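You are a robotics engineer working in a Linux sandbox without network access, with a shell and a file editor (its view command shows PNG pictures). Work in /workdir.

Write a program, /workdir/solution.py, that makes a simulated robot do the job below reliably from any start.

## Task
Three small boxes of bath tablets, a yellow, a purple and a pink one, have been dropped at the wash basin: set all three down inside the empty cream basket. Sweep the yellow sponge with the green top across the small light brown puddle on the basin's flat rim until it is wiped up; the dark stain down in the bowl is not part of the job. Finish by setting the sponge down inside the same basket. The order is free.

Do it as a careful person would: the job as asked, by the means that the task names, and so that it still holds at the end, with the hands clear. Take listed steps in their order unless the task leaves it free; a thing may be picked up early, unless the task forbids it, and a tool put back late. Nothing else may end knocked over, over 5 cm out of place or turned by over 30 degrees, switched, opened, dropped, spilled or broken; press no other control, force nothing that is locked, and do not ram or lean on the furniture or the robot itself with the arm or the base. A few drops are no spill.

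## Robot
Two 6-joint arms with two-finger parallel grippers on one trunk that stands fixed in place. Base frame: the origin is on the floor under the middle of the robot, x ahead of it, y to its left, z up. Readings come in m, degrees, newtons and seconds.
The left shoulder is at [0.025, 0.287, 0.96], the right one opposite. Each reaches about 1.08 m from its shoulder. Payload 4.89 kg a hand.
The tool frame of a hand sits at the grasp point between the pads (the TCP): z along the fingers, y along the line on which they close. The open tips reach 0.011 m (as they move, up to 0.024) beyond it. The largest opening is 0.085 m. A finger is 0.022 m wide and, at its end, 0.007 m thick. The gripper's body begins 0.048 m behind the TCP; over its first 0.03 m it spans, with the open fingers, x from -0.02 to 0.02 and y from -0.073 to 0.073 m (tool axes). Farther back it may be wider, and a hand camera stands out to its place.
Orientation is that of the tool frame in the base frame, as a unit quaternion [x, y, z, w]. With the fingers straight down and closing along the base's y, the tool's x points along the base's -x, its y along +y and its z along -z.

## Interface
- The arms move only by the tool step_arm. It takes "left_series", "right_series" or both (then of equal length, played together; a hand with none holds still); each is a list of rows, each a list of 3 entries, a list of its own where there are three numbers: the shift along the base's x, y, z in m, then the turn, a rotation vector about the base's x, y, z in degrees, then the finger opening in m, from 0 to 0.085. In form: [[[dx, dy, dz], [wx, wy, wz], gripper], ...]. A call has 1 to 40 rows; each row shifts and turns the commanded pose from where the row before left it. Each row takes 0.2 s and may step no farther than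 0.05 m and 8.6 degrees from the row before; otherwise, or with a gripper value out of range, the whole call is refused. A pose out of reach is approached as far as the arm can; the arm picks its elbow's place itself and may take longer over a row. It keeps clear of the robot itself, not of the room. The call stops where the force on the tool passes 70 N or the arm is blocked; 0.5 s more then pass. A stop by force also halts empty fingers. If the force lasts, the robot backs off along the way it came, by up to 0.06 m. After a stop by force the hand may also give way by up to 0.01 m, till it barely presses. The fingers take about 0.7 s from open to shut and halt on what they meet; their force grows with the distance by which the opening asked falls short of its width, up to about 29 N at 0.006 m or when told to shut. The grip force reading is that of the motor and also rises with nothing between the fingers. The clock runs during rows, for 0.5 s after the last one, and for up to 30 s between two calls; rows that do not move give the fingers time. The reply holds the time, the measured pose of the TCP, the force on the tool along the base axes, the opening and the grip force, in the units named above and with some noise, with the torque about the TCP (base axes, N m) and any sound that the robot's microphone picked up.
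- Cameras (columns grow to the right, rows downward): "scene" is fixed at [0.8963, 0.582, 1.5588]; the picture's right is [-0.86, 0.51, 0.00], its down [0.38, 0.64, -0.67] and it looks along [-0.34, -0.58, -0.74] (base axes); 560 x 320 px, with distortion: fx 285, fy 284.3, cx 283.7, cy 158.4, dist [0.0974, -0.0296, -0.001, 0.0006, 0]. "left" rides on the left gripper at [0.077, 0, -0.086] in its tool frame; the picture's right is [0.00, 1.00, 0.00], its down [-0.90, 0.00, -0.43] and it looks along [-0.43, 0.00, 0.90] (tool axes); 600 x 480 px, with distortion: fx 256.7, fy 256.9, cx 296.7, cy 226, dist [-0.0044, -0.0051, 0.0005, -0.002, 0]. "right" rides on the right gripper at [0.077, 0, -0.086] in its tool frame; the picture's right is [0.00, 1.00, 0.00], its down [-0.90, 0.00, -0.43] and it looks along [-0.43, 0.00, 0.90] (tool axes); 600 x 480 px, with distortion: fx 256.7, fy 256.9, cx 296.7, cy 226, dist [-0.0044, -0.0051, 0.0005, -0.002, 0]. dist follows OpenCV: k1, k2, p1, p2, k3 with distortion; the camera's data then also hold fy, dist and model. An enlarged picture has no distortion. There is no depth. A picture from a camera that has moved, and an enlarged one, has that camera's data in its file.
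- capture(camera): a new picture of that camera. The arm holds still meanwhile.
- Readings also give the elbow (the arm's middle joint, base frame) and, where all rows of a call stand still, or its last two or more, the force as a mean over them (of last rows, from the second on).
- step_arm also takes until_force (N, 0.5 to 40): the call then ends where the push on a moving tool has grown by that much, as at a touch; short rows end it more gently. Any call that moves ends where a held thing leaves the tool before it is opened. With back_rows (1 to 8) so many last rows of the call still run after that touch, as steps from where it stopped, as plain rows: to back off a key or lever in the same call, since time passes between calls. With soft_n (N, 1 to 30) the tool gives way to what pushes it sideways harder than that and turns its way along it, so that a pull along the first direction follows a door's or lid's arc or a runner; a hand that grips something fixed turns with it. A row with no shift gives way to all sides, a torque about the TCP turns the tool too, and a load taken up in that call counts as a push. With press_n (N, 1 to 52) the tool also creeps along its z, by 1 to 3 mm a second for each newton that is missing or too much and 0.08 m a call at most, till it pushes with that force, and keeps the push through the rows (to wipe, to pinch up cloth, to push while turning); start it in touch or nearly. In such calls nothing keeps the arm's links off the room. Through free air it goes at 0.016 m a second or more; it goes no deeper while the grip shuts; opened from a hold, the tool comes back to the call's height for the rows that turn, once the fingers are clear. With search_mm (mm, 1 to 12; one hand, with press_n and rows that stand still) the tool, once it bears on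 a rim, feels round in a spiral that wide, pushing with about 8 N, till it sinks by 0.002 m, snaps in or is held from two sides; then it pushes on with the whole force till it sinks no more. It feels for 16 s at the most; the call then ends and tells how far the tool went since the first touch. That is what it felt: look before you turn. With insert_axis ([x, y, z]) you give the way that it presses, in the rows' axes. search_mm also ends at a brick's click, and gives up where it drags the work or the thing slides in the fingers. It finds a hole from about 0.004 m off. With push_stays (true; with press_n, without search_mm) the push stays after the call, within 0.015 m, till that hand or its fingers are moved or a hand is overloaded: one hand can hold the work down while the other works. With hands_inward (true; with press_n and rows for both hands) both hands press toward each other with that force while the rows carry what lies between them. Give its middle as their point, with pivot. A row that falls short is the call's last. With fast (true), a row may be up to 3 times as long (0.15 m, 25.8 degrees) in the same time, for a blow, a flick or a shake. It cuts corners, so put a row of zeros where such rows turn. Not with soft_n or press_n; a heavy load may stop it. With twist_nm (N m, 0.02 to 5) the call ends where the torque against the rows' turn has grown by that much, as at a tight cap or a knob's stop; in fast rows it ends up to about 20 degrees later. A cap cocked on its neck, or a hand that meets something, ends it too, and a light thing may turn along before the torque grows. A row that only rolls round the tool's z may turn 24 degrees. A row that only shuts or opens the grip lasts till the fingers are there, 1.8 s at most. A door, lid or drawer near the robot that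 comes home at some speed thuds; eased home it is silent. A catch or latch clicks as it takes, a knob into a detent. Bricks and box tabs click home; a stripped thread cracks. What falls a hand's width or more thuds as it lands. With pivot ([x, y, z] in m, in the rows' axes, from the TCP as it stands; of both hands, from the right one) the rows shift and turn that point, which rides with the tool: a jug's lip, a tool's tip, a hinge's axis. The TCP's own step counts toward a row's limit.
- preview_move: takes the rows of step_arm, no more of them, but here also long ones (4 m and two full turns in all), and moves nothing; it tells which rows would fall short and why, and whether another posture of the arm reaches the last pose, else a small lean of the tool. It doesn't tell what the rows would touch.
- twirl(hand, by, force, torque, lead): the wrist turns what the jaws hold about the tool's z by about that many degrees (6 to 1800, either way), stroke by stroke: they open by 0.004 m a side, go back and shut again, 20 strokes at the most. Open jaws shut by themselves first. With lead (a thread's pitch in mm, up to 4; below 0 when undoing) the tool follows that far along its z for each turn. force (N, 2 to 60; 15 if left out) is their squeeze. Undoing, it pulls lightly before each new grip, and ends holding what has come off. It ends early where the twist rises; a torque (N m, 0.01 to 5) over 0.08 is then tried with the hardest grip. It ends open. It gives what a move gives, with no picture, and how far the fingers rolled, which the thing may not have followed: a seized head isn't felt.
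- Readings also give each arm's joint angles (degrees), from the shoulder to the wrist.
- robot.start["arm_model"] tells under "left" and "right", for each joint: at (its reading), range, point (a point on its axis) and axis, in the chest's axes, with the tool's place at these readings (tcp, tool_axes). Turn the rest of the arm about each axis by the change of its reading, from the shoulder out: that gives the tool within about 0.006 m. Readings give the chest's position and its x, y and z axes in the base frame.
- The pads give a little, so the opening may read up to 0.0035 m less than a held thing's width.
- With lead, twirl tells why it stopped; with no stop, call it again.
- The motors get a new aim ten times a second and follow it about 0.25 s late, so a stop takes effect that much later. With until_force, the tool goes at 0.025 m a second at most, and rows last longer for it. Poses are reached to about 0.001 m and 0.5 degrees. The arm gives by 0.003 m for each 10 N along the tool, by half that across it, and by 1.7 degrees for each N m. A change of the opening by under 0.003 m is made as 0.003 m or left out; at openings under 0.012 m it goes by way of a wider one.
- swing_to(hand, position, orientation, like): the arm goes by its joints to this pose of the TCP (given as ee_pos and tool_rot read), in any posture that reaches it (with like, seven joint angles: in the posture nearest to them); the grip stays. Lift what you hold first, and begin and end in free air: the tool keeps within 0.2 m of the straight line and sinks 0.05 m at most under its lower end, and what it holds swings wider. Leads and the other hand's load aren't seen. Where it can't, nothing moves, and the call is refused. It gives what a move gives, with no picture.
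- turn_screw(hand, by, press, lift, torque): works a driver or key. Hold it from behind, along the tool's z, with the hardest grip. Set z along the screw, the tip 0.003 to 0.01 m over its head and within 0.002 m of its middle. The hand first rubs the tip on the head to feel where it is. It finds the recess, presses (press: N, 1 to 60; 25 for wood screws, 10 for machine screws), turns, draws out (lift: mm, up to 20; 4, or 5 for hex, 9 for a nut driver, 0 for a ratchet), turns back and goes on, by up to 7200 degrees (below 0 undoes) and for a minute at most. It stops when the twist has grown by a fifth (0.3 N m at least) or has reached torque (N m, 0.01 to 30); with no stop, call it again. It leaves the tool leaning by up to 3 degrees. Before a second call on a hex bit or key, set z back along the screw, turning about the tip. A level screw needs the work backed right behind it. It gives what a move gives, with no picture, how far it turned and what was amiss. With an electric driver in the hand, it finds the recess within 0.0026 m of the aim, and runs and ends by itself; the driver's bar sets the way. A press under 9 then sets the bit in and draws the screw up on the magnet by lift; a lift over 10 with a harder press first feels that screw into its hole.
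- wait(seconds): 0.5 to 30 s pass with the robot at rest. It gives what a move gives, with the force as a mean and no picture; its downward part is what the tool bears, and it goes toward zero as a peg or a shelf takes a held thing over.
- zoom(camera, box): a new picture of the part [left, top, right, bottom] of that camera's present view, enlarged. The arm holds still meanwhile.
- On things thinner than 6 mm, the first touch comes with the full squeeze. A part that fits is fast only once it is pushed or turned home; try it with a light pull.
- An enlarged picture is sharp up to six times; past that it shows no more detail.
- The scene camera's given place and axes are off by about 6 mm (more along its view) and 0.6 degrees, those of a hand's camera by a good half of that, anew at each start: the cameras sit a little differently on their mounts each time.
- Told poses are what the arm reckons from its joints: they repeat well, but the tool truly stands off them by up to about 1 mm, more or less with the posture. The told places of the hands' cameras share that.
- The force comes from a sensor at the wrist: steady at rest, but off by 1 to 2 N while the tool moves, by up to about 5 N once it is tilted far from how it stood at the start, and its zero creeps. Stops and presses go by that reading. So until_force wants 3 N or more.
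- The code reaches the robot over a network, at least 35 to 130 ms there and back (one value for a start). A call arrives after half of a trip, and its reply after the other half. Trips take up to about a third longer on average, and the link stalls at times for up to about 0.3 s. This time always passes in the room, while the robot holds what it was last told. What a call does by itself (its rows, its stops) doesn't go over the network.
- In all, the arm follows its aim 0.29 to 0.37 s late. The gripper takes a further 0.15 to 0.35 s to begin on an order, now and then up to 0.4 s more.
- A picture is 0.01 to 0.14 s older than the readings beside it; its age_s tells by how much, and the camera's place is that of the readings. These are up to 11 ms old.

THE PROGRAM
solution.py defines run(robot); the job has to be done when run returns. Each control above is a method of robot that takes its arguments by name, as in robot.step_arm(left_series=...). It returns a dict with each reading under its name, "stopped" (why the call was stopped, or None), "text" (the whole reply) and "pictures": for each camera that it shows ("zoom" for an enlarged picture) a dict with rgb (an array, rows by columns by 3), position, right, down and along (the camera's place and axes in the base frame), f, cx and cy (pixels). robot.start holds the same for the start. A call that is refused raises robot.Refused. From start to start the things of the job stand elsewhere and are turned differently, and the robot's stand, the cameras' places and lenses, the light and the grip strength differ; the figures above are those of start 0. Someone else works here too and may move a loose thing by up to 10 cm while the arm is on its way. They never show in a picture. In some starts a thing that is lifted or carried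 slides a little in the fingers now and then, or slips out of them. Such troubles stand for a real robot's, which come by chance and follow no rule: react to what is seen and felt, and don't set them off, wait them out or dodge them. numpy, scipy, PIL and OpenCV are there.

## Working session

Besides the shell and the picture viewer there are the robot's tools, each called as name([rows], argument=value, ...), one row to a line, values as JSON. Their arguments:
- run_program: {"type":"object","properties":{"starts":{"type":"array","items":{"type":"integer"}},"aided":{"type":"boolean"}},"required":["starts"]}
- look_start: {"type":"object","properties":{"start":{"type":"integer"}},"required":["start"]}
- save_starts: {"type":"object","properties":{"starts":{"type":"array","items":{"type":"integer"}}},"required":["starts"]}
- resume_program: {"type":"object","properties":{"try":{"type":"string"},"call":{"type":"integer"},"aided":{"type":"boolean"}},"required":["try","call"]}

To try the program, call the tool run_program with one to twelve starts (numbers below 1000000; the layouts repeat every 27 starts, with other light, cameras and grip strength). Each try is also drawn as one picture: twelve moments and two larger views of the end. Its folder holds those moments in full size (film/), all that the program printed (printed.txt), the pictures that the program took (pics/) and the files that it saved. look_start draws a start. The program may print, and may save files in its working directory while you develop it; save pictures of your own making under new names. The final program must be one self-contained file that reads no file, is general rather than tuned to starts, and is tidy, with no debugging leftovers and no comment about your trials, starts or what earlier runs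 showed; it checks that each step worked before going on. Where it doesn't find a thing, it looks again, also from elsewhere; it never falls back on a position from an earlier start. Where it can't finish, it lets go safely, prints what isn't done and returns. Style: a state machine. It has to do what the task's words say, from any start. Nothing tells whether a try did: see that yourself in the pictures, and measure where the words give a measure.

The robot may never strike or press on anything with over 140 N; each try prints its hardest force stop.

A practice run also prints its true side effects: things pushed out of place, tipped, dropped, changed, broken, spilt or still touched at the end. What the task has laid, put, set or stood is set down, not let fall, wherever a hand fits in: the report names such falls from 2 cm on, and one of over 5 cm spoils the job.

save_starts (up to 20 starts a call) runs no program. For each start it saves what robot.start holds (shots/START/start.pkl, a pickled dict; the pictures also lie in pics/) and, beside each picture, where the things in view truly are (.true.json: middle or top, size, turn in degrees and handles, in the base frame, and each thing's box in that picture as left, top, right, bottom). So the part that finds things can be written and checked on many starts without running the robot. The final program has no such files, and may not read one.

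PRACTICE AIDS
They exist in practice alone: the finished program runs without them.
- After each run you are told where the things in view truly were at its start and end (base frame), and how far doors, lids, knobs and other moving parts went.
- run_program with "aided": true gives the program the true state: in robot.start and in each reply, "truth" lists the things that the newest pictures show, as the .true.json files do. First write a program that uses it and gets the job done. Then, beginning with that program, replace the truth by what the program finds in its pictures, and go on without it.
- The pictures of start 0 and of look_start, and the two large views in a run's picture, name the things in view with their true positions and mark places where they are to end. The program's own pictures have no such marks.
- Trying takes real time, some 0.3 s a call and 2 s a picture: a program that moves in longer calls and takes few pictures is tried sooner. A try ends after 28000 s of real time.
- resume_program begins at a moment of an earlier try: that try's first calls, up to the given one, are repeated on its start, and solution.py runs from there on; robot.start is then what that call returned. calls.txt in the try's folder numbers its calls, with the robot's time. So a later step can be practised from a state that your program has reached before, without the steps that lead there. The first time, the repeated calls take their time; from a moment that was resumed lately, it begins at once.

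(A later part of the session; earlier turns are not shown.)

```bash
cd /workdir && cat src/p2.py
```

```text
# ------------------------------------------------------------------ seeing

def grown(mask, pixels):
    return cv2.dilate(mask.astype(np.uint8), np.ones((2 * pixels + 1,) * 2, np.uint8)) > 0


class View:
    """A picture with its camera's data; `hidden` marks the pixels that the own gripper covers."""

    def __init__(self, picture):
        self.rgb = cv2.GaussianBlur(np.asarray(picture["rgb"], np.float32), (0, 0), 0.8)
        self.position = np.array(picture["position"], float)
        self.axes = np.array([picture["right"], picture["down"], picture["along"]], float)
        self.focal = np.array([picture["f"], picture.get("fy", picture["f"])])
        self.middle = np.array([picture["cx"], picture["cy"]])
        self.lens = np.array(picture.get("dist", np.zeros(5)), float)
        self.hidden, self.pads = np.zeros((2,) + self.rgb.shape[:2], bool)
        self.colour = self.tinge = {}
        self.tcp = None

    def measure_mount(self, tool):
        """How clearly the wide open pads show, and the camera's place on the tool that their edges tell."""
        tip, pad = fingertip(MAX_OPENING), MAX_OPENING / 2
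        edge = np.vstack([np.linspace((-0.01, pad, tip - 0.034), (-0.01, pad, tip - 0.001), 12),
                          np.linspace((-0.009, pad, tip), (0.009, pad, tip), 12)])
        dark, light = (np.vstack([side, side * [1, -1, 1]]) for side in (edge + [0, 7e-4, 0], edge - [0, 7e-4, 0]))
        shade = np.log(self.rgb.mean(2) + 25)

        def contrast(shifts):
            low, high = (self.project(transform(tool, side - shifts[:, None])).T[::-1] for side in (dark, light))
            return (map_coordinates(shade, high, order=1) - map_coordinates(shade, low, order=1)).mean(0)

        shift, value = climb(contrast, grid(*[np.linspace(-0.012, 0.012, 17)] * 3), [0.001] * 3, 8)
        return value, (self.position - tool[:3, 3]) @ tool[:3, :3] + shift

    def mount_on(self, tool, place, opening):
        """Set the camera to its measured place on the tool, if there is one, and mark the gripper."""
        self.tcp = tool[:3, 3]
        if place is not None:
            self.position = self.tcp + tool[:3, :3] @ place
        for part in gripper_parts(opening)[:-2]:
            mask = self.outline(transform(tool, surface_points(part)), 6)
            self.hidden |= mask
            self.pads |= mask & (part[:, 2].max() > -0.01)

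    def project(self, points):
        """Pixels of points; those behind or far beside the camera land far outside the picture."""
        x, y, z = np.moveaxis((points - self.position) @ self.axes.T, -1, 0)
        z = np.maximum(z, np.maximum(np.hypot(x, y) / 5, 1e-3))
        x, y = x / z, y / z
        r2 = np.minimum(x * x + y * y, 2.5)
        k1, k2, p1, p2, k3 = self.lens
        bend = 1 + r2 * (k1 + r2 * (k2 + r2 * k3))
        u = x * bend + 2 * p1 * x * y + p2 * (r2 + 2 * x * x)
        v = y * bend + p1 * (r2 + 2 * y * y) + 2 * p2 * x * y
        return np.stack([u, v], -1) * self.focal + self.middle

    def on_level(self, pixels, height):
        """Where the rays through pixels meet a level plane."""
        matrix = np.array([[self.focal[0], 0, self.middle[0]], [0, self.focal[1], self.middle[1]], [0, 0, 1]])
        flat = cv2.undistortPoints(np.asarray(pixels, float).reshape(-1, 1, 2), matrix, self.lens)[:, 0]
        rays = np.column_stack([flat, np.ones(len(flat))]) @ self.axes
        return self.position + rays * ((height - self.position[2]) / np.minimum(rays[:, 2], -1e-3))[:, None]

    def outline(self, points, margin=0):
        """Mask of the convex hull of points, grown by a margin in pixels."""
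        hull = cv2.convexHull(self.project(points).round().astype(np.int32))
        mask = cv2.fillConvexPoly(np.zeros(self.rgb.shape[:2], np.uint8), hull, 1)
        if margin:
            cv2.polylines(mask, [hull], True, 1, 2 * margin)
        return mask > 0

    def sample(self, image, points):
        """Values of an image at points, and whether each point is in sight."""
        u, v = np.moveaxis(self.project(points).round().astype(int), -1, 0)
        rows, columns = self.hidden.shape
        row, column = np.clip(v, 0, rows - 1), np.clip(u, 0, columns - 1)
        return image[row, column], (row == v) & (column == u) & ~self.hidden[row, column]

    def measure_cast(self, basin):
        """How many spots of the grey basin the view shows, and the tint that the camera gives them."""
        spots = grid(np.arange(-0.24, 0.22, 0.01), np.arange(-0.48, 0.49, 0.01), [0]) + basin.origin
        spots = spots[basin.beyond_edge(spots) < 0]
        spots[:, 2] = basin.height(spots)
        rgb, seen = self.sample(self.rgb + 1, spots)
        rgb = np.vstack([rgb[seen], np.ones(3)])
        return len(rgb), np.median(rgb / rgb.mean(1, keepdims=True), 0)

    def sort_colours(self, cast):
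        """Take the camera's tint out of the picture and sort its pixels into the job's colours."""
        balanced = self.rgb / (cast * np.median(self.rgb[~self.hidden].mean(1)))
        hue, vivid, light = cv2.split(cv2.cvtColor(balanced.astype(np.float32), cv2.COLOR_RGB2HSV))
        self.hidden &= grown(light < 0.3, 2) | ((vivid < 0.2) & (self.pads | (light < 0.7)))

        def tone(first, last, saturation, value):
            return ((hue - first) % 360 < last - first) & (vivid > saturation) & (light > value) & ~self.hidden

        yellow = tone(46, 64, np.interp(light, [0.3, 0.5, 0.8, 1.2, 1.6], [0.85, 0.68, 0.55, 0.42, 0.33]), 0.3)
        yellow &= vivid * light > np.interp(hue, [50, 53], [0.75, 0.2])  # dirt is dimmer and browner
        purple = tone(245, 290, np.interp(light, [0.5, 0.8, 1.3], [0.42, 0.3, 0.19]), 0.25)
        pink = tone(318, 352, np.interp(light, [0.4, 0.8, 1.2], [0.45, 0.28, 0.17]), 0.4) & (vivid < 0.85)
        green = tone(95, 170, 0.45, 0.1)
        shade = np.log(light + 0.1)
        rough = cv2.GaussianBlur(np.abs(shade - cv2.GaussianBlur(shade, (0, 0), 3)), (0, 0), 4) > 0.045
        self.colour = {"yellow box": yellow, "purple box": purple, "pink box": pink,
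                       SPONGE: green | yellow | tone(64, 95, 0.5, 0.2), "green": green,
                       "handle": tone(12, 36, 0.5, 0.3), "cream": tone(30, 70, 0.05, np.where(rough, 0.4, 0.95)),
                       "puddle": tone(28, 52, 0.17, 0.45) & ~yellow, "stain": (light < 0.55) & ~self.hidden}
        # A pale or dim shade may be the thing itself or its mirror image in the glaze.
        self.tinge = {"yellow box": tone(46, 64, 0.25, 0.15), "purple box": tone(235, 300, 0.09, 0.15),
                      "pink box": tone(312, 358, 0.11, 0.25), SPONGE: tone(44, 170, 0.4, 0.05), "cream": light > 1.5}
        if DEBUG: self.hsv = hue, vivid, light

    def hide(self, block):
        """Take a held block out of the picture."""
        self.hidden |= self.outline(block.corners(), 6)
        self.colour = {name: mask & ~self.hidden for name, mask in self.colour.items()}

    def blobs(self, mask, least):
        """Pixel lists of the mask's patches, the largest first."""
        mask = cv2.morphologyEx(mask.astype(np.uint8), cv2.MORPH_OPEN, np.ones((3, 3), np.uint8))
        _, labels, stats, _ = cv2.connectedComponentsWithStats(mask)
        areas = stats[1:, cv2.CC_STAT_AREA]
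        return [np.argwhere(labels == i + 1)[:, ::-1] for i in np.argsort(-areas)[:6] if areas[i] >= least]


class Silhouette:
    """Compares the outlines of posed blocks with a patch of colour round some points of a view."""

    def __init__(self, view, patch, unknown, around, cells=80):
        self.view = view
        pixels = view.project(around)
        self.low = np.clip(pixels.min(0), 0, patch.shape[::-1]).astype(int)
        high = np.clip(pixels.max(0), 0, patch.shape[::-1]).astype(int)
        if (high - self.low < 8).any():
            self.low, high, patch, unknown = np.zeros(2, int), (8, 8), np.zeros_like(patch), np.ones_like(patch)
        window = np.s_[self.low[1]:high[1], self.low[0]:high[0]]
        self.cell = (high - self.low) / cells
        gap = int(self.cell.max() * cells / 60) * 2 + 3
        inside = cv2.morphologyEx(patch[window].astype(np.uint8), cv2.MORPH_CLOSE, np.ones((gap, gap), np.uint8)) > 0
        layers = np.dstack([inside, ~inside & ~unknown[window]]).astype(np.float32)
        layers = cv2.resize(layers, (cells, cells), interpolation=cv2.INTER_AREA) * self.cell.prod()
        self.sums = np.pad(layers.cumsum(1), ((0, 0), (1, 1), (0, 0)), "edge")
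        self.sums[:, 0] = 0
        self.area = layers[..., 0].sum()

    def overlap(self, corners):
        """For each set of corners: the pixels within its outline that are, and are not, the patch's."""
        cells = len(self.sums)
        at = ((self.view.project(corners) + 0.5 - self.low) / self.cell).astype(np.float32)
        a, b, rows = at[:, EDGES[:, 0], None], at[:, EDGES[:, 1], None], np.arange(cells)
        along = (rows.astype(np.float32) + 0.5 - a[..., 1]) / (b[..., 1] - a[..., 1] + 1e-4)
        crossing, crosses = a[..., 0] + along * (b[..., 0] - a[..., 0]), (along >= 0) & (along <= 1)
        left = np.where(crosses, crossing, cells).min(1)
        right = np.maximum(np.where(crosses, crossing, 0).max(1), left)
        whole, part = np.divmod(np.clip([left, right], 0, cells), 1)
        whole, part = whole.astype(int), part[..., None]
        sums = self.sums[rows, whole] * (1 - part) + self.sums[rows, whole + 1] * part
        return (sums[1] - sums[0]).sum(1).T

    def likeness(self, corners):
        """Intersection over union of each outline and the patch."""
        hits, misses = self.overlap(corners)
        return hits / (self.area + misses + 20)

    def shows(self, block):
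        """The share of a block's outline on which the picture has something to say."""
        whole = cv2.contourArea(cv2.convexHull(self.view.project(block.corners()).astype(np.float32)))
        return self.overlap(block.corners()[None]).sum() / (whole + 1)

    def adjust(self, block, spread, rounds, cost=lambda corners: 0.0):
        """Shift and turn a block in its own frame to fit the patch, no farther than needed."""
        def poses(rows):
            return block.pose @ make_pose(rows[:, :3], Rotation.from_rotvec(rows[:, 3:], degrees=True).as_matrix())

        def score(rows):
            corners = transform(poses(rows), CORNERS * block.size)
            moved = np.linalg.norm(rows / np.maximum(spread, 1e-6), axis=1)
            return self.likeness(corners) - 0.015 * moved - cost(corners)

        starts = np.vstack([np.zeros(6), np.random.default_rng(1).normal(size=(300, 6)) * 1.5 * np.array(spread)])
        row, value = climb(score, starts, spread, rounds)
        return Block(poses(row[None])[0], block.size), value


def climb(score, starts, spread, rounds=12, count=120):
    """Maximise a score of parameter rows by sampling ever more closely round the best rows."""
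    random = np.random.default_rng(0)
    rows, values = starts, score(starts)
    for scale in np.geomspace(1, 0.06, rounds):
        best = np.argsort(-values)[:12]
        rows, values = rows[best], values[best]
        a, b, c = rows[random.integers(len(rows), size=(3, count))]
        trials = a + 0.5 * random.random((count, 1)) * (b - c) + scale * random.normal(size=a.shape) * spread
        rows, values = np.vstack([rows, trials]), np.concatenate([values, score(trials)])
    return rows[np.argmax(values)], values.max()


def find_basin(views, near=None):
    """Slide the basin's landmarks over the pictures till their contrasts fit.  None if they don't."""
    brightness = [np.log(view.rgb.mean(2) + 10) for view in views]

    def contrasts(middles):
        origins = stack_xyz(*middles.T, 0.0)[:, None]
        groups = []
        for light, dark in Basin.landmarks():
            total, count = 0.0, len(light) / 2
            for view, image in zip(views, brightness):
                (high, seen), (low, seen_too) = view.sample(image, origins + light), view.sample(image, origins + dark)
                total = total + (np.tanh((high - low) / 0.3) * (seen & seen_too)).sum(1)
                count = count + (seen & seen_too).sum(1)
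            groups.append(total / count)
        return np.array(groups)

    places = grid(np.arange(0.6, 0.95, 0.006), np.arange(-0.3, 0.25, 0.006))
    if near:
        places = places[np.linalg.norm(places - near.origin[:2], axis=1) < 0.04]
    middle, value = climb(lambda middles: contrasts(middles).sum(0), places, [0.004, 0.004], 6)
    if DEBUG: DEBUG("basin", "", middle, value, views)
    return Basin(middle) if value > 1.2 else None
DEBUG=None


class World:
    """What is known of the room, and the ways to learn it from views."""

    def __init__(self, basin):
        self.basin, self.basket, self.things = basin, None, {}
        self.stain = np.empty((0, 3))

    def obstacles(self, but):
        loose = [block for name, block in self.things.items() if name != but]
        return self.basin.fittings + (self.basket.walls if self.basket else []) + loose

    def in_basket(self, name):
        return name in self.things and self.basket is not None and self.basket.holds(self.things[name])

    def support(self, points):
        height = self.basin.height(points)
        height = np.where(height < Basin.FLOOR + 0.008, Basin.FLOOR, height)  # the floor's rounded edge tilts nothing
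        return np.where(self.basket.covers(points), Basket.FLOOR, height) if self.basket else height

    def resting(self, places, size):
        """Poses of a block that stands at these rows of x, y and yaw on whatever is there."""
        poses = make_pose(stack_xyz(places[:, 0], places[:, 1], 0.0), turn("z", places[:, 2]))
        feet = self.support(transform(poses, CORNERS[::2] * size))
        slope = feet @ CORNERS[::2, :2] / size[:2]
        tilt = Rotation.from_rotvec(np.arctan(stack_xyz(slope[:, 1], -slope[:, 0], 0.0))).as_matrix()
        poses[:, :3, :3] = poses[:, :3, :3] @ tilt
        poses[:, 2, 3] = feet.mean(1) + size[2] / 2 / tilt[:, 2, 2]
        return poses

    def others_yellow(self, name, view):
        """Sponge and yellow box share a colour: the pixels of it that are not the named thing's."""
        other = self.things.get({SPONGE: "yellow box", "yellow box": SPONGE}.get(name))
        theirs = view.outline(other.corners(), 4) if other else np.zeros_like(view.hidden)
        if name == "yellow box":
            theirs |= grown(view.colour["green"], 8)
        return theirs & view.colour["yellow box"]

    def silhouette(self, view, name, centre, expected):
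        """A thing's colour round a place; what might hide it or mirror in it counts neither way."""
        patch, unknown = view.colour[name] & ~self.others_yellow(name, view), view.hidden | view.tinge[name]
        for other in set(THINGS) - {name}:
            unknown |= grown(view.colour[other], 2) & ~patch
            if other in self.things and self.things[other].gap(view.position) < np.linalg.norm(centre - view.position):
                unknown |= view.outline(self.things[other].corners())
        if self.basket and self.basket.covers(centre) and centre[2] < Basket.FLOOR + Basket.HEIGHT:
            for wall in self.basket.walls:
                if wall.gap(np.linspace(view.position, centre, 200)).min() < 0.02:
                    unknown |= view.outline(wall.corners(), 2)
        for normal, corners in expected.faces() if expected else ():
            sight = view.position - corners.mean(0)
            if 0 < normal @ sight < 0.45 * np.linalg.norm(sight):  # seen at a grazing angle
                unknown |= view.outline(corners)
        for pixels in view.blobs(patch, 25):  # labels and print lie within the patch's hull
            unknown |= cv2.fillConvexPoly(np.zeros(patch.shape, np.uint8), cv2.convexHull(pixels), 1) > 0
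        return Silhouette(view, patch, unknown, centre + CORNERS * 1.5 * SIZE[name].max())

    def guesses(self, name, view):
        """Rough places of a thing: where it was, and where the rays through its patches meet the basin."""
        places = [self.things[name].centre] if name in self.things else []
        levels = np.arange(Basin.RIM + 0.03, Basin.FLOOR, -0.004)
        for pixels in view.blobs(view.colour[name] & ~self.others_yellow(name, view), 25):
            ray = view.on_level(np.tile(pixels.mean(0), (len(levels), 1)), levels)
            place = ray[np.argmax(ray[:, 2] < self.support(ray) + 0.025)]
            large = len(pixels) * (np.linalg.norm(place - view.position) / view.focal[0]) ** 2 > 2e-4
            fresh = all(np.linalg.norm(place - other) > 0.025 for other in places)
            strayed = self.in_basket(name) and not self.basket.covers(place)
            if large and fresh and not strayed and self.basin.beyond_edge(place) < 0.01:
                places.append(place)
        return places[:4]

    def fit_thing(self, name, view, guess):
        """The block that explains a thing's colour near a guess best, and how well."""
        known = self.things.get(name)
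        silhouette = self.silhouette(view, name, guess, known)
        if silhouette.area < 60:
            return None, 0.0

        def worth(block, likeness):
            """Lessen a fit's likeness if it is half hidden, far from what was known, or in an odd pose."""
            change = min(block.differs_by(known), 0.03) if known else 0.0
            walls = self.basket.walls if self.basket else []
            odd = 0.2 * any(block.gap(surface_points(wall.corners(), 0.02)).min() < -0.007 for wall in walls)
            if name == SPONGE:
                no_green = (view.colour["green"] & view.outline(block.corners())).sum() < 20
                odd += 0.1 * (block.size[2] > block.size.min()) + (0.1 if "yellow box" in self.things else 1) * no_green
            return block, likeness - 0.5 * max(0.7 - silhouette.shows(block), 0) - 2 * change - odd

        def off_ground(corners):
            lowest = (corners[..., 2] - self.support(corners)).min(1)
            return 20 * np.maximum(-lowest - 0.002, 0) + 2 * np.maximum(lowest, 0)

        steps = np.linspace(-0.02, 0.02, 5)
        starts = grid(guess[0] + steps, guess[1] + steps, np.arange(0, 180, 15))
        fits = []
        for height in np.unique(SIZE[name]):
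            size = np.roll(SIZE[name], 2 - int(np.argmax(SIZE[name] == height)))
            place, value = climb(lambda rows: silhouette.likeness(transform(self.resting(rows, size), CORNERS * size)),
                                 starts, [0.006, 0.006, 9])
            fits.append(worth(Block(self.resting(place[None], size)[0], size), value))
        if known:
            fits.append((known, silhouette.likeness(known.corners()[None])[0]))
        if max(value for _, value in fits) < 0.75:  # it may lean on something, or lie on another thing
            for block, _ in list(fits):
                free, value = silhouette.adjust(block, [0.008, 0.008, 0.012, 12, 12, 12], 20, off_ground)
                fits.append(worth(free, value - 0.06))
        return max(fits, key=lambda fit: fit[1])

    def find_thing(self, name, view):
        """Update a thing's place from a view.  False if it doesn't show it."""
        known, needed = self.things.get(name), 0.55
        if known and self.silhouette(view, name, known.centre, known).shows(known) < 0.15:
            needed = 0.8  # nothing speaks against its old place
        fits = [self.fit_thing(name, view, guess) for guess in self.guesses(name, view)]
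        block, value = max(fits, key=lambda fit: fit[1], default=(None, 0.0))
        if DEBUG: DEBUG("thing", name, block, value, value > needed)
        if value > needed:
            self.things[name] = block
        return value > needed

    def find_held(self, name, view, expected):
        """The block between the fingers, sought near where it is expected; None if it isn't there."""
        silhouette = self.silhouette(view, name, expected.centre, expected)
        block, value = silhouette.adjust(expected, [0.005, 0.002, 0.005, 0, 5, 0], 14)
        if value < 0.75:
            block, value = silhouette.adjust(expected, [0.01, 0.002, 0.01, 0, 18, 0], 18)
        if DEBUG: DEBUG("held", name, block, value, value > 0.55)
        return block if value > 0.55 and block.gap(view.tcp) < 0.025 else None

    def fit_basket(self, view, start):
        """The basket near a start that explains the cream and the brown best; how well it and the start do."""
        model = Basket(0, 0, 0)
        body = model.inside.corners() + CORNERS * [0.016, 0.016, 0] - model.pose[:3, 3]
        handle = model.walls[-1].corners() - model.pose[:3, 3]
        rows, columns = np.indices(view.hidden.shape)
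        below = view.on_level(np.dstack([columns, rows]), Basin.RIM)
        unknown = view.hidden | view.colour["handle"] | (self.basin.before_front(below) > 0).reshape(rows.shape)
        for name in THINGS:
            unknown |= grown(view.colour[name], 2)
        near = Basket(*start).pose
        cream = Silhouette(view, view.colour["cream"] & ~unknown, unknown | view.tinge["cream"],
                           transform(near, body + CORNERS * [0.05, 0.05, 0]), 160)
        brown = Silhouette(view, view.colour["handle"], view.hidden, transform(near, handle + CORNERS * 0.04))
        weight = 0.15 * min(brown.shows(Basket(*start).walls[-1]), 1)

        def score(places):
            poses = make_pose(stack_xyz(places[:, 0], places[:, 1], Basket.FLOOR), turn("z", places[:, 2]))
            return (1 - weight) * cream.likeness(transform(poses, body)) + weight * brown.likeness(transform(poses, handle))

        place, value = climb(score, np.array([start], float), [0.006, 0.006, 2.5], count=80)
        if DEBUG: DEBUG("basket", "", Basket(*place), value, score(np.array([start], float))[0])
        return Basket(*place), value, score(np.array([start], float))[0]

    def find_basket(self, view):
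        """Update the basket's place from its brown handle and cream outline.  False if it isn't seen."""
        starts = [self.basket.place] if self.basket else []
        for pixels in view.blobs(view.colour["handle"], 60):
            rod = view.on_level(pixels, Basket.FLOOR + np.mean(Basket.HANDLE[4:]))[:, :2]
            middle, sides, angle = cv2.minAreaRect(rod.astype(np.float32))
            if 0.05 < max(sides) < 0.13 and min(sides) < 0.03:
                for yaw in angle + 90 * (sides[0] > sides[1]) + np.array([0, 180]):
                    starts.append([*(middle - np.mean(Basket.HANDLE[:2]) * turn("z", yaw)[:2, 0]), yaw])
        starts = [start for start in starts if self.basin.beyond_edge(np.array(start)) < 0]
        basket, value, _ = max((self.fit_basket(view, start) for start in starts), key=lambda fit: fit[1],
                               default=(None, 0, 0))
        if value < 0.7:
            return False
        for name in filter(self.in_basket, THINGS):  # what lies in the basket has moved with it
            shift = basket.pose @ np.linalg.inv(self.basket.pose)
            if basket.inside.differs_by(self.basket.inside) > 0.008:
                self.things[name] = Block(shift @ self.things[name].pose, self.things[name].size)
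        self.basket = basket
        return True

    def basket_stays(self, view):
        """Whether a close view shows the basket where it was last found."""
        basket, value, unmoved = self.fit_basket(view, self.basket.place)
        return unmoved > 0.7 and (unmoved > value - 0.03 or basket.inside.differs_by(self.basket.inside) < 0.012)

    def find_puddle(self, view):
        """The wet points of the flat rim and the points of it that the view shows, 2 mm apart."""
        x, y = np.meshgrid(np.arange(-0.25, 0.2, 0.002), np.arange(-0.45, 0.45, 0.002), indexing="ij")
        points = stack_xyz(x, y, Basin.RIM) + self.basin.origin
        covered = view.outline(self.basket.inside.corners(), 10)
        for block in self.things.values():
            covered |= view.outline(block.corners(), 5)
        wet, seen = view.sample(view.colour["puddle"], points)
        seen &= ~view.sample(covered, points)[0]
        seen &= (self.basin.radius(points)[0] > 1) & (self.basin.beyond_edge(points) < -0.006)
        patches = view.blobs(wet & seen, 10)
        return [points[cells[:, 1], cells[:, 0]] for cells in patches], points[seen]

    def find_stain(self, view):
        points = grid(np.arange(-0.14, 0.14, 0.008), np.arange(-0.21, 0.21, 0.008), [Basin.FLOOR]) + self.basin.origin
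        dark, seen = view.sample(view.colour["stain"], points)
        self.stain = points[dark & seen & (self.basin.height(points) < Basin.FLOOR + 0.01)]
```

```bash
cd /workdir && cat src/p1.py src/debug.py build.sh dev/skim.py dev/show.py dev/lib.py
```

```text
"""Tidy the wash basin: three boxes into the basket, wipe up the puddle, sponge into the basket.

Everything loose is found in the hand cameras' pictures.  Only the left arm reaches the basket
and only the right arm reaches the puddle, so a thing that has to change hands is set down on
the clean part of the bowl's floor and taken up again.  Lengths are in metres.
"""
import enum
import itertools

import cv2
import numpy as np
from scipy.ndimage import map_coordinates
from scipy.spatial.transform import Rotation

HANDS = ("left", "right")
BOXES = ("yellow box", "purple box", "pink box")
SPONGE = "sponge"
THINGS = BOXES + (SPONGE,)
SIZE = {**dict.fromkeys(BOXES, np.array([0.022, 0.06, 0.06])), SPONGE: np.array([0.094, 0.064, 0.032])}
MAX_OPENING = 0.085


# ------------------------------------------------------------------ geometry

CORNERS = np.array(list(itertools.product((-0.5, 0.5), repeat=3)))
EDGES = np.array([(a, a | bit) for a in range(8) for bit in (1, 2, 4) if not a & bit])


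def make_pose(position, axes=np.eye(3)):
    """4 x 4 poses from positions and rotation matrices, one or many of either."""
    position, axes = np.asarray(position, float), np.asarray(axes, float)
    pose = np.zeros(np.broadcast_shapes(position.shape[:-1], axes.shape[:-2]) + (4, 4))
    pose[..., :3, :3], pose[..., :3, 3], pose[..., 3, 3] = axes, position, 1.0
    return pose


def turn(axis, degrees):
    """Rotation matrices about the x, y or z axis."""
    vectors = np.asarray(degrees, float)[..., None] * np.eye(3)["xyz".index(axis)]
    matrices = Rotation.from_rotvec(vectors.reshape(-1, 3), degrees=True).as_matrix()
    return matrices.reshape(vectors.shape + (3,))


def turned(axis, degrees):
    return make_pose(np.zeros(3), turn(axis, degrees))


def raised(pose, height):
    return make_pose(np.asarray(height, float)[..., None] * [0, 0, 1]) @ pose


def transform(pose, points):
    return points @ np.swapaxes(pose[..., :3, :3], -1, -2) + pose[..., None, :3, 3]


def grid(*ranges):
    return np.array(list(itertools.product(*ranges)), float)


def stack_xyz(x, y, z):
    return np.stack(np.broadcast_arrays(x, y, z), -1)


def angle_between(a, b):
    return np.degrees(Rotation.from_matrix(a[:3, :3].T @ b[:3, :3]).magnitude())


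class Block:
    """A cuboid with its pose and size."""

    def __init__(self, pose, size):
        self.pose, self.size = pose, np.asarray(size, float)
        self.centre = pose[:3, 3]

    def corners(self):
        return transform(self.pose, CORNERS * self.size)

    def local(self, points):
        return (points - self.centre) @ self.pose[:3, :3]

    def gap(self, points):
        """Signed distance of points from the block."""
        x, y, z = np.moveaxis(np.abs(self.local(points)) - self.size / 2, -1, 0)
        outside = np.sqrt(np.maximum(x, 0) ** 2 + np.maximum(y, 0) ** 2 + np.maximum(z, 0) ** 2)
        return outside + np.minimum(np.maximum(np.maximum(x, y), z), 0)

    def faces(self):
        """The outward normal and the corners of each face."""
        return [(sign * self.pose[:3, axis], self.corners()[sign * CORNERS[:, axis] > 0])
                for axis in range(3) for sign in (1, -1)]

    def differs_by(self, other):
        """How far a corner of this block lies from the nearest corner of the other, at most."""
        return np.linalg.norm(self.corners()[:, None] - other.corners(), axis=-1).min(1).max()

    def relabelled(self):
        """The same block in each of its four frames whose z points up."""
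        up = np.argmax(np.abs(self.pose[2, :3]))
        z = self.pose[:3, up] * np.sign(self.pose[2, up])
        frames = []
        for across, sign in itertools.product({0, 1, 2} - {up}, (1, -1)):
            y = self.pose[:3, across] * sign
            axes = np.column_stack([np.cross(y, z), y, z])
            frames.append(Block(make_pose(self.centre, axes), self.size[[3 - up - across, across, up]]))
        return frames


def block_between(frame, x0, x1, y0, y1, z0, z1):
    middle = make_pose([(x0 + x1) / 2, (y0 + y1) / 2, (z0 + z1) / 2])
    return Block(frame @ middle, [x1 - x0, y1 - y0, z1 - z0])


def surface_points(corners, spacing=0.01):
    """Points on the faces of a body with eight corners, ordered like CORNERS."""
    counts = [int(np.ceil(np.linalg.norm(corners[bit] - corners[0]) / spacing)) + 1 for bit in (4, 2, 1)]
    shares = grid(*(np.linspace(0, 1, max(count, 2)) for count in counts))
    shares = shares[((shares == 0) | (shares == 1)).any(1)]
    return np.where(CORNERS > 0, shares[:, None], 1 - shares[:, None]).prod(2) @ corners


def fingertip(opening):
    """How far the fingertips reach beyond the TCP."""
    return np.interp(opening, [0.03, 0.045, 0.06, 0.068, 0.085], [0.024, 0.022, 0.019, 0.0175, 0.011])


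def gripper_parts(opening):
    """Eight-cornered pieces of the fingers, the body and (last) the camera, in the tool frame."""
    pad, tip = opening / 2, fingertip(opening)
    # Each part is lofted through rectangles: x from, x to, y from, y to, z.
    finger = [(-0.011, 0.011, pad, pad + 0.0075, tip),
              (-0.011, 0.011, pad, pad + 0.0125, tip - 0.016),
              (-0.012, 0.012, pad, pad + 0.014, tip - 0.038),
              (-0.016, 0.016, pad, pad + 0.032, tip - 0.045),
              (-0.019, 0.019, 0.012 + pad / 4, 0.07, -0.073),
              (-0.019, 0.019, 0.012, 0.066, -0.095)]
    mirrored = [(x0, x1, -y1, -y0, z) for x0, x1, y0, y1, z in finger]
    body = [(-0.02, 0.02, -0.02, 0.02, -0.048), (-0.032, 0.032, -0.036, 0.036, -0.082)]
    back = [(-0.053, 0.036, -0.034, 0.034, -0.084), (-0.053, 0.036, -0.034, 0.034, -0.12)]
    camera = [(0.065, 0.098, -0.017, 0.017, -0.083), (0.03, 0.098, -0.017, 0.017, -0.115)]
    return [np.array([(r[i], r[2 + j], r[4]) for i in (0, 1) for j in (0, 1) for r in pair])
            for loft in (finger, mirrored, body, back, camera) for pair in zip(loft, loft[1:])]


def gripper_points(opening):
    return np.vstack([surface_points(part, 0.013) for part in gripper_parts(opening)])


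# ------------------------------------------------------------------ the furniture

class Basin:
    """The shape of the wash basin and its surroundings, about the middle of the bowl."""

    RIM, FLOOR = 0.79, 0.643
    HALF_AXES, SQUARENESS = np.array([0.19, 0.29]), 2.4
    PROFILE = np.array([(0.0, 0.0), (0.69, 0.0), (0.755, 0.01), (0.825, 0.029), (0.88, 0.05),
                        (0.935, 0.088), (0.985, 0.134), (1.0, 0.147)])  # radius share, height
    FRONT = np.array([(0.0, -0.248), (0.1, -0.241), (0.2, -0.219), (0.3, -0.188), (0.5, -0.125)])  # |y|, x
    BACK, SIDE = 0.225, 0.49
    PLUG, OVERFLOW = np.array([0.093, -0.003, 0.657]), np.array([0.182, 0.081, 0.77])
    FITTINGS = [  # x from, x to, y from, y to, z from, z to
        (-0.365, 0.5, -0.9, -0.492, 0.0, 2.0),       # side wall
        (-0.24, -0.065, -0.5, -0.425, 0.76, 1.36),   # towel
        (-0.017, 0.06, -0.5, -0.4, 0.7, 0.875),      # cup
        (0.06, 0.3, -0.5, -0.337, 0.7, 0.975),       # toothbrush and toothpaste
        (0.12, 0.3, -0.5, -0.267, 0.7, 0.975),       # toothbrush stand
        (0.185, 0.3, -0.292, -0.222, 0.7, 0.97),     # tap
        (0.135, 0.3, -0.105, -0.035, 0.85, 0.96),    # spout
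        (0.2, 0.3, -0.105, -0.035, 0.7, 0.96),       # its foot
        (0.225, 0.5, -0.5, 0.9, 0.0, 1.08),          # back wall
        (0.21, 0.5, -0.5, 0.9, 1.08, 2.0),           # mirror cabinet
        (0.155, 0.235, 0.228, 0.328, 0.7, 0.86),     # soap
        (-0.385, 0.3, 0.523, 1.1, 0.0, 1.015),       # washing machine
        (-0.285, -0.065, 0.528, 1.1, 0.9, 1.08),     # tray on the washing machine
        (0.069, 0.117, -0.027, 0.021, 0.6, 0.659)]   # plug

    def __init__(self, middle):
        self.origin = np.array([middle[0], middle[1], 0.0])
        self.fittings = [block_between(make_pose(self.origin), *extent) for extent in self.FITTINGS]

    def radius(self, points):
        """Distance from the bowl's middle as a share of its outline, and metres per such share."""
        scaled = np.abs(points[..., :2] - self.origin[:2]) / self.HALF_AXES + 1e-6
        share = (scaled ** self.SQUARENESS).sum(-1) ** (1 / self.SQUARENESS)
        slope = (scaled / share[..., None]) ** (self.SQUARENESS - 1) / self.HALF_AXES
        return share, 1 / np.hypot(slope[..., 0], slope[..., 1])

    def height(self, points):
        return self.FLOOR + np.interp(self.radius(points)[0], *self.PROFILE.T)

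    def before_front(self, points):
        """How far points lie before the counter's front edge (below zero behind it)."""
        return np.interp(np.abs(points[..., 1] - self.origin[1]), *self.FRONT.T) - points[..., 0] + self.origin[0]

    def beyond_edge(self, points):
        """How far points lie outside the counter, seen from above (below zero inside)."""
        x, y = points[..., 0] - self.origin[0], np.abs(points[..., 1] - self.origin[1])
        return np.maximum(np.maximum(self.before_front(points), x - self.BACK), y - self.SIDE)

    def gap(self, points):
        """A lower bound of the distance of points from the counter and the bowl."""
        share, scale = self.radius(points)
        in_bowl = np.full(share.shape, np.inf)
        for (r0, h0), (r1, h1) in zip(self.PROFILE, self.PROFILE[1:]):
            slope = (h1 - h0) / (r1 - r0)
            above = points[..., 2] - self.FLOOR - h0 - slope * (share - r0)
            in_bowl = np.minimum(in_bowl, above / np.hypot(1, slope / scale))
        return np.maximum(np.maximum(in_bowl, points[..., 2] - self.RIM), self.beyond_edge(points))

    @classmethod
    def landmarks(cls):
        """Groups of point pairs, the first of which looks lighter than the second."""
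        y = np.linspace(-0.42, 0.42, 29)
        edge = stack_xyz(np.interp(np.abs(y), *cls.FRONT.T), y, cls.RIM - 0.003)
        angle = np.radians(np.linspace(105, 255, 26))
        circle = np.column_stack([np.cos(angle), np.sin(angle)])
        outline = cls.HALF_AXES * np.sign(circle) * np.abs(circle) ** (2 / cls.SQUARENESS)
        spokes = stack_xyz(*circle[::2].T, 0.0)
        lip = stack_xyz(*outline.T, cls.RIM - 0.003)
        outward = stack_xyz(*circle.T, 0.0)
        slot = cls.OVERFLOW + np.outer([-0.025, -0.025, -0.025, 0, 0, 0.025, 0.025, 0.025], [0, 1, 0])
        up, side = np.array([0.008, 0, 0.014]), np.array([0, 0.013, 0])
        return [(edge + [0.007, 0, 0], edge - [0.007, 0, 0]),
                (lip + 0.008 * outward, lip - 0.008 * outward),
                (cls.PLUG + 0.014 * spokes, cls.PLUG + 0.026 * spokes),
                (slot + [up, -up, -side, up, -up, up, -up, side], slot)]


class Basket:
    """The basket, in a frame on the middle of its floor with x pointing away from the handle."""

    FLOOR, HEIGHT, WALL = 0.793, 0.067, 0.005
    HALF_LENGTH, HALF_WIDTH = 0.13, 0.064
    HANDLE = (-0.143, -0.131, -0.05, 0.05, 0.071, 0.083)

    def __init__(self, x, y, yaw):
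        self.place = np.array([x, y, yaw])
        self.pose = make_pose([x, y, self.FLOOR], turn("z", yaw))
        a, b, w, h = self.HALF_LENGTH, self.HALF_WIDTH, self.WALL, self.HEIGHT
        sides = [(a, a + w, -b, b), (-a - w, -a, -b, b), (-a - w, a + w, b, b + w), (-a - w, a + w, -b - w, -b)]
        self.walls = [block_between(self.pose, *side, 0, h) for side in sides]
        self.walls.append(block_between(self.pose, *self.HANDLE))
        self.inside = block_between(self.pose, -a, a, -b, b, 0, h)

    def covers(self, points, margin=0.0):
        """Whether points lie within the walls, seen from above."""
        return (np.abs(self.inside.local(points)[..., :2]) < self.inside.size[:2] / 2 + margin).all(-1)

    def holds(self, block):
        low_enough = block.centre[2] < self.FLOOR + self.HEIGHT
        return low_enough and self.covers(block.corners(), 0.008).all()


# ---- development harness
import pickle as _pk, time as _tm
_TN={'yellow box':'yuzu bath tablet box','purple box':'lavender bath tablet box','pink box':'blossom bath tablet box','sponge':'sponge'}
_LOG=open('log.txt','w',buffering=1)
def print(*a):
    _LOG.write(' '.join(map(str,a))+'\n')
    if str(a[0]).startswith(('Done','Not done')): __import__('builtins').print(*a)
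_DROP=0
class _Spy:
    def __init__(s,r):
        s.r=r; s.start=r.start; s.Refused=r.Refused; s.last=r.start; s.truth={}; s.shots=[]; s.job=None; s.note(r.start); s.drops=0; s.rng=np.random.default_rng(int(np.sum(r.start['pictures']['left']['rgb'])))
    def note(s,rep):
        if rep.get('truth') is not None and rep.get('pictures'):
            for t in rep['truth']:
                k=t['name']+('_top' if 'top' in t else '')
                old=s.truth.get(k)
                if old and k not in('baby oil bottle','toothbrush') and 'centre' in t and k not in _TN.values() and np.linalg.norm(np.subtract(old['centre'],t['centre']))>0.003: print('   !! moved',k,old['centre'],t['centre'],old.get('yaw'),t.get('yaw'))
                j=s.job; held=j and j.name and k==_TN[j.name] and s.state not in('APPROACH','CHOOSE','SURVEY','INSPECT')
                if old and k in _TN.values() and not held and np.linalg.norm(np.subtract(old['centre'],t['centre']))>0.008: print('   !! moved',k,old['centre'],t['centre'],t.get('yaw'))
                if old and 'top' in t and np.linalg.norm(np.subtract(old['top'],t['top']))>0.003: print('   !! moved',k,old['top'],t['top'],t.get('yaw'))
                s.truth[k]=t
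            s.fresh={t['name'] for t in rep['truth']}
    def step_arm(s,**kw):
        h='left' if 'left_series' in kw else 'right'; rows=kw[h+'_series']; j=s.job
        if _DROP and j and j.grip and j.arm.hand==h and len(kw)==1 and len(rows)>6 and s.state in('GRASP','CARRY','WIPE') and s.drops<3 and s.rng.random()<_DROP:
            s.drops+=1; k=int(s.rng.integers(0,len(rows)-3)); w=rows[0][2]
            s.r.step_arm(**{h+'_series':rows[:k]+[[a,b,min(0.085,j.grip.width+0.012)] for a,b,_ in rows[k:k+4]]})
            rep=s.last=s.r.step_arm(**{h+'_series':[[[0,0,0],[0,0,0],w]]*4}); rep['stopped']='test drop'
            print('   !! TEST DROP',j.name,rep[h+'_ee_pos']); return rep
        rep=s.last=s.r.step_arm(**kw)
        touch=rep['stopped'] and 'as much as was asked' in rep['text'] and s.state in('SET_DOWN','WIPE') and 'leant' not in rep['text']
        if touch: print(f"   .. touch at {rep[h+'_ee_pos']} g {rep[h+'_grasp_force']}"+(f" dz {(rep[h+'_ee_pos'][2]-(s.job.target@s.job.grip.tool_in_thing)[2,3])*1000:.0f}" if s.state=='SET_DOWN' else ''))
        elif rep['stopped'] or 'ound' in rep['text'] or 'hear' in rep['text'] or 'leant' in rep['text']:
            extra=[l for l in rep['text'].split('\n') if not l.startswith(('left','right','chest','time_s'))]
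            print('   ..',h,'t',rep['time_s'],rep[h+'_ee_pos'],'F',rep[h+'_contact_force'],'w',rep[h+'_opening'],'g',rep[h+'_grasp_force'],' / '.join(extra).replace('the force on the tool changed by as much as was asked; the commanded pose now lies on','TOUCH')[:200])
        return rep
    def capture(s,camera):
        rep=s.r.capture(camera=camera); s.note(rep); j=s.job; a=j.arms[camera]; w=j.world
        s.shots.append(dict(hand=camera,picture=rep['pictures'][camera],tool=a.tool,width=a.width,truth=dict(s.truth),state=s.state,name=j.name,time=s.last['time_s'],
            grip=j.grip and (j.grip.pose,j.grip.size),basin=w and w.basin.origin,basket=w and w.basket and w.basket.place,things=w and {k:(b.pose,b.size) for k,b in w.things.items()}))
        return rep
def run(robot):
    global DEBUG
    spy=_Spy(robot); np.set_printoptions(precision=3,suppress=True,linewidth=200); t0=_tm.process_time()
    def DEBUG(kind,name,a,b,views):
        n=len(spy.shots)-1
        if kind=='state':
            spy.job=b; spy.state=name; extra=''
            if name=='APPROACH': g=b.grasp; extra=f'{g.arm.hand} room {g.room*1000:.0f} lean {g.grip.lean:.0f} w {g.grip.width} tipped {g.grip.tipped} camup {g.tool[2,0]>0}'
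            if name=='SET_DOWN': extra=f'{b.target[:3,3]} uv {b.world.basket.inside.local(b.target[:3,3])[:2]} lean {b.grip.lean:.0f} w {b.arm.width}'
            print(f"[{spy.last['time_s']:.0f}s cpu {_tm.process_time()-t0:.0f}] {name} {a or ''} {extra}")
        elif kind in('thing','held'):
            if a is None: 
                if name==spy.job.name: print(f'   #{n} {kind} {name} none')
                return
            t=spy.truth.get(_TN[name]); e=''
            if t and _TN[name] in spy.fresh:
                e=f" err {((a.centre-t['centre'])*1000).round().astype(int)}"
                if 'tilt' in t: e+=f" true tilt {t['tilt']}"
                if 'yaw' in t and t.get('tilt',9)<5 and name!=SPONGE:
                    ax=a.pose[:3,np.argmax(a.size*(1-abs(a.pose[2,:3])))]; e+=f" dyaw {(np.degrees(np.arctan2(ax[1],ax[0]))-t['yaw']+90)%180-90:.0f}"
            if kind=='held':
                g=np.linalg.inv(spy.job.arm.tool); e+=f" g {spy.last[spy.job.arm.hand+'_grasp_force']} w {spy.job.arm.width} adj {((g@a.pose-spy.job.grip.pose)[:3,3]*1000).round()} {angle_between(g@a.pose,spy.job.grip.pose):.0f}"
            thin=a.pose[:3,np.argmin(a.size)]
            if name==spy.job.name or (views and t and np.linalg.norm(a.centre-t['centre'])>0.012): print(f"   #{n} {kind} {name} {b:.2f}{'' if views else ' NO'} {a.centre} thin-elev {np.degrees(np.arcsin(min(1,abs(thin[2])))):.0f}{e}")
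        elif kind=='basket':
            t=spy.truth.get('soap basket_top')
            print(f'   #{n} basket {b:.2f}/{views:.2f}',a and a.place,'' if not(a and t) else f"err {((a.place[:2]-t['top'][:2])*1000).round()} {(a.place[2]-t['yaw']-90+180)%360-180:.1f}")
        elif kind=='basin': print('   basin',a,f'{b:.2f}')
        elif kind=='route':
            if b<0.012: print('   route',name,[int(i) for i in a],f'least {b*1000:.0f}')
        elif kind=='puddle': print(f'   #{n} puddle',name,[(len(p),p.min(0)[:2],p.max(0)[:2]) for p in a],len(b))
    try: Job(spy).run()
    finally: _pk.dump(spy.shots,open('shots.pkl','wb'))
#!/bin/bash
# build.sh dev [drop] | final
cd /workdir
if [ "$1" = final ]; then cat src/p[0-9].py | grep -v 'DEBUG' > solution.py; else cat src/p[0-9].py src/debug.py | sed "s/^_DROP=0/_DROP=${2:-0}/" > solution.py; fi
python -c "import ast;ast.parse(open('solution.py').read())" && wc -l solution.py
import sys,glob,re
for d in sorted(glob.glob(f'/workdir/runs/{int(sys.argv[1]):03d}_*')):
    if len(sys.argv)>2 and not any(d.endswith('start'+a) for a in sys.argv[2:]): continue
    print('==',d.split('/')[-1]); last=None; rep=0
    for n,l in enumerate(open(d+'/log.txt')):
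        l=l.rstrip(); k=False
        if re.match(r'[a-z]',l) or '!!' in l or re.search(r'\.\. (left|right)',l) or ' NO ' in l or re.search(r'tipped -?9',l): k=True
        m=re.search(r'err \[([^\]]*)\]',l)
        if m and ('thing' in l or 'held' in l) and max(abs(float(x)) for x in m.group(1).split())>7 and not('thing sponge' in l and ' 0.806]' in l): k=True
        m=re.search(r'adj \[([^\]]*)\] (\d+)',l)
        if m and (max(abs(float(x)) for x in m.group(1).split())>(14 if 'sponge' in l else 5) or int(m.group(2))>(8 if 'sponge' in l else 4)): k=True
        m=re.search(r'dz (-?\d+)',l)
        if m and not -10<int(m.group(1))<4: k=True
        m=re.search(r'least (-?\d+)',l)
        if m and int(m.group(1))<3: k=True
        if 'SET_DOWN' in l: st=True
        m=re.search(r'thing \w+ box .* thin-elev (\d+)',l)
        if m and int(m.group(1))>10 and last!=('flat',): k=True; l='~'+l
        if k:
            key=('flat',) if l[0]=='~' else l
            if key==last: continue
            last=key; print(f'{n+1}:{l[:210]}')
# show.py RUN:START:IDX ...   picture + classes + fresh fits (red: belief before, green: fit now)
exec(open('/workdir/dev/lib.py').read())
A=[];B=[];cache={}; run=None
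for a in sys.argv[1:]:
    if ':' in a: run,i=a.rsplit(':',1)
    else: i=a
    i=int(i); S=cache[run]=cache.get(run) or shots(run)
    sh=S[i]; w=world_of(sh); v=view_of(sh,w); im=pic(v); m=paint(v); DEBUG=lambda *a:None
    old=list(w.things.values())+([w.basket.inside] if w.basket else []); new=[]
    if sh['grip'] is not None:
        exp=Block(sh['tool']@sh['grip'][0],sh['grip'][1]); h=w.find_held(sh['name'],v,exp); old.append(exp); v.hide(h or exp); new+=[h] if h else []
    if w.basket and sh['tool'][1,3]>w.basin.origin[1]+0.25 and w.find_basket(v): new.append(w.basket.inside)
    for n in THINGS[::-1]:
        if not(sh['grip'] is not None and n==sh['name']) and w.find_thing(n,v): new.append(w.things[n])
    for b in old: wire(m,v,b)
    for b in new: wire(m,v,b,(255,0,0))
    cv2.putText(im,f"{run} {i} {sh['state']} {sh['name']}",(5,470),0,0.7,(0,255,255),2); A.append(im); B.append(m)
n=len(A)
im=mont(A+B,n) if n<=3 else mont([x for k in range(0,n,3) for x in (A[k:k+3]+[A[0]*0]*3)[:3]+(B[k:k+3]+[A[0]*0]*3)[:3]],3)
cv2.imwrite('/workdir/dev/m1.png',cv2.resize(im,None,fx=0.7,fy=0.7,interpolation=cv2.INTER_AREA))
import sys,pickle,glob,time,json,os
sys.path.insert(0,'/workdir/dev')
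from tab3 import truth
from mont import mont
for f in sorted(glob.glob('/workdir/src/p[0-9].py')): exec(compile(open(f).read(),f,'exec'))
np.set_printoptions(precision=3,suppress=True,linewidth=200)
def start(s): return pickle.load(open(f'/workdir/shots/{s}/start.pkl','rb'))
def tool_of(r,h): return make_pose(r[h+'_ee_pos'],Rotation.from_quat(r[h+'_tool_rot']).as_matrix())
def mk(picture,tool,width,mount=None):
    v=View(picture); v.mount_on(tool,mount,width); return v
def start_views(st): return [mk(st['pictures'][h],tool_of(st,h),st[h+'_opening']) for h in HANDS]+[View(st['pictures']['scene'])]
def shots(run): return pickle.load(open(glob.glob("/workdir/runs/%03d_start%s/shots.pkl"%(int(str(run).split(":")[0]),(str(run).split(":")+["*"])[1]))[0],"rb"))
def world_of(sh):
    w=World(Basin(sh['basin'][:2]))
    if sh['basket'] is not None: w.basket=Basket(*sh['basket'])
    w.things={k:Block(*v) for k,v in (sh['things'] or {}).items()}
    return w
def casts_of(S):
    c={}; m_={h:(0.5,None) for h in HANDS}
    for sh in S:
        if sh['width']>0.084 and m_[sh['hand']][0]<1.0: m_[sh['hand']]=max(m_[sh['hand']],View(sh['picture']).measure_mount(sh['tool']),key=lambda x:x[0])
        sh['mount']=m_[sh['hand']][1]
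        if sh['hand'] in c and c[sh['hand']][0]>1400: sh['cast']=c[sh['hand']][1]; continue
        m=mk(sh['picture'],sh['tool'],sh['width'],sh['mount']).measure_cast(Basin(sh['basin'][:2]))
        c[sh['hand']]=max(c.get(sh['hand'],(0,0)),m,key=lambda x:x[0]); sh['cast']=c[sh['hand']][1]
    return S
_shots=shots
def shots(run): return casts_of(_shots(run))
TN={'yellow box':'yuzu bath tablet box','purple box':'lavender bath tablet box','pink box':'blossom bath tablet box','sponge':'sponge'}
def view_of(sh,w=None):
    global DEBUG
    old=DEBUG; DEBUG=lambda *a:None
    v=mk(sh['picture'],sh['tool'],sh['width'],sh['mount']); v.sort_colours(sh['cast']); DEBUG=old; return v
PAL={'stain':(40,40,40),'cream':(200,255,255),'puddle':(0,160,160),'handle':(0,80,200),'sponge':(255,255,0),'yellow box':(0,255,255),'green':(0,200,0),'purple box':(255,0,120),'pink box':(200,120,255)}
def paint(v):
    m=np.full(v.rgb.shape,110,np.uint8)
    for k,c in PAL.items(): m[v.colour[k]]=c
    m[v.hidden]=0; return m
def pic(v,g=1.25): return np.ascontiguousarray(np.clip(v.rgb[:,:,::-1]*g,0,255).astype(np.uint8))
def wire(im,v,b,c=(0,0,255)):
    q=v.project(b.corners())
    for i,j in EDGES: cv2.line(im,tuple((q[i]*16).astype(int)),tuple((q[j]*16).astype(int)),c,1,cv2.LINE_AA,4)
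```

```bash
cd /workdir && python dev/skim.py 18 126 129 | head -90
```

```text
== 018_start126
11:   !! TEST DROP yellow box [0.8399, -0.0051, 0.7541]
12:grasp, yellow box: the left arm was stopped: test drop
14:   #4 held yellow box 0.86 [ 0.842 -0.003  0.674] thin-elev 2 err [-1  0  1] g 0.0 w 0.0543 adj [-1.  3. 74.] 2
15:recover, yellow box: it is not in the hand
37:   !! TEST DROP purple box [0.8234, 0.2858, 1.0407]
38:carry, purple box: the left arm was stopped: test drop
40:   #13 held purple box 0.00 NO [0.823 0.288 1.019] thin-elev 1 err [-12  58 214] g 0.1 w 0.054 adj [0. 0. 0.] 0
41:recover, purple box: it is not in the hand
73:plan, purple box: no grasp with room round it
78:   #25 thing sponge 0.56 [ 0.716 -0.438  0.795] thin-elev 74 err [-34  32 -11] true tilt 0
91:plan, purple box: no grasp with room round it
95:~   #31 thing purple box 0.96 [0.834 0.229 0.804] thin-elev 90 err [-1 -1 -1]
97:plan, purple box: no grasp with room round it
101:~   #33 thing purple box 0.97 [0.833 0.228 0.803] thin-elev 88 err [-2 -2 -2]
103:plan, purple box: no grasp with room round it
107:~   #35 thing purple box 0.97 [0.833 0.229 0.804] thin-elev 90 err [-2 -1 -1]
109:plan, purple box: no grasp with room round it
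138:   !! TEST DROP sponge [0.761, 0.0251, 0.7356]
139:grasp, sponge: the left arm was stopped: test drop
141:   #46 held sponge 0.81 [0.761 0.029 0.662] thin-elev 84 err [1 1 3] g 0.0 w 0.0421 adj [25. -0. 87.] 6
142:recover, sponge: it is not in the hand
154:   #51 held sponge 0.89 [0.761 0.034 0.727] thin-elev 87 err [ 0  4 -9] g 5.3 w 0.044 adj [-1. -0. 18.] 3
156:   #52 held sponge 0.95 [0.723 0.252 0.893] thin-elev 89 err [  0   6 -11] g 4.9 w 0.044 adj [-0. -0.  1.] 1
159:   .. touch at [0.7244, 0.2384, 0.8343] g 5.5 dz -11
== 018_start129
16:   !! TEST DROP yellow box [0.6947, 0.0319, 0.7838]
17:carry, yellow box: the left arm was stopped: test drop
19:   #6 held yellow box 0.38 NO [ 0.727 -0.026  0.737] thin-elev 54 err [-26 -41  64] g 0.1 w 0.0541 adj [ 62. -23.  22.] 53
20:recover, yellow box: it is not in the hand
30:   !! TEST DROP purple box [0.8275, 0.3469, 0.9606]
31:carry, purple box: the left arm was stopped: test drop
33:   !! moved soap basket_top [0.775, 0.305, 0.793] [0.773, 0.321, 0.793] -78.0
34:   !! moved soap basket [0.771, 0.305, 0.833] [0.769, 0.321, 0.833] -84.0 -78.0
35:   #10 held purple box 0.55 [0.843 0.33  0.855] thin-elev 47 err [-13 -26  50] g 0.1 w 0.0541 adj [ 51. -13.  70.] 47
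36:recover, purple box: it is not in the hand
44:   !! TEST DROP yellow box [0.7536, 0.0118, 0.7311]
45:grasp, yellow box: the left arm was stopped: test drop
47:   #13 held yellow box 0.86 [0.753 0.015 0.674] thin-elev 1 err [0 0 1] g 0.0 w 0.0541 adj [38.  1. 68.] 1
48:recover, yellow box: it is not in the hand
69:plan, purple box: no grasp with room round it
87:   .. left t 214.8 [0.7062, 0.0825, 0.6957] F [0.2, 0.2, 1.4] w 0.0559 g 5.1 stopped in row 32 (left hand): TOUCH the row's line, as far along as the tool got
88:carry, yellow box: no free place to set it down
92:plan, purple box: no grasp with room round it
95:   !! moved yuzu bath tablet box [0.749, 0.284, 0.998] [0.696, 0.055, 0.656] None
96:~   #27 thing yellow box 0.97 [0.696 0.057 0.654] thin-elev 90 err [ 0  2 -2]
98:[227s cpu 22] APPROACH yellow box left room 10 lean 52 w 0.06 tipped 90 camup True
99:~   #28 thing yellow box 0.97 [0.695 0.056 0.654] thin-elev 90 err [-1  1 -2]
121:   .. left t 305.7 [0.7061, 0.0827, 0.6962] F [0.5, -0.7, 1.2] w 0.0552 g 3.1 stopped in row 32 (left hand): TOUCH the row's line, as far along as the tool got
122:carry, yellow box: no free place to set it down
126:plan, purple box: no grasp with room round it
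129:   !! moved yuzu bath tablet box [0.748, 0.284, 0.999] [0.693, 0.048, 0.656] None
130:~   #38 thing yellow box 0.98 [0.693 0.049 0.654] thin-elev 90 err [ 0  1 -2]
132:[317s cpu 28] APPROACH yellow box left room 10 lean 52 w 0.06 tipped 90 camup True
133:~   #39 thing yellow box 0.97 [0.693 0.049 0.654] thin-elev 90 err [ 0  1 -2]
156:   .. left t 409.5 [0.7066, 0.0831, 0.6951] F [0.9, -0.2, 1.2] w 0.0559 g 4.9 stopped in row 32 (left hand): TOUCH the row's line, as far along as the tool got
157:carry, yellow box: no free place to set it down
161:plan, purple box: no grasp with room round it
164:   !! moved yuzu bath tablet box [0.817, 0.371, 0.908] [0.698, 0.055, 0.654] None
166:~   #51 thing purple box 0.97 [0.857 0.356 0.803] thin-elev 88 err [ 1  0 -2]
168:plan, purple box: no grasp with room round it
202:   #64 thing sponge 0.95 [0.726 0.306 0.802] thin-elev 90 err [ 1  2 -8] true tilt 0
```

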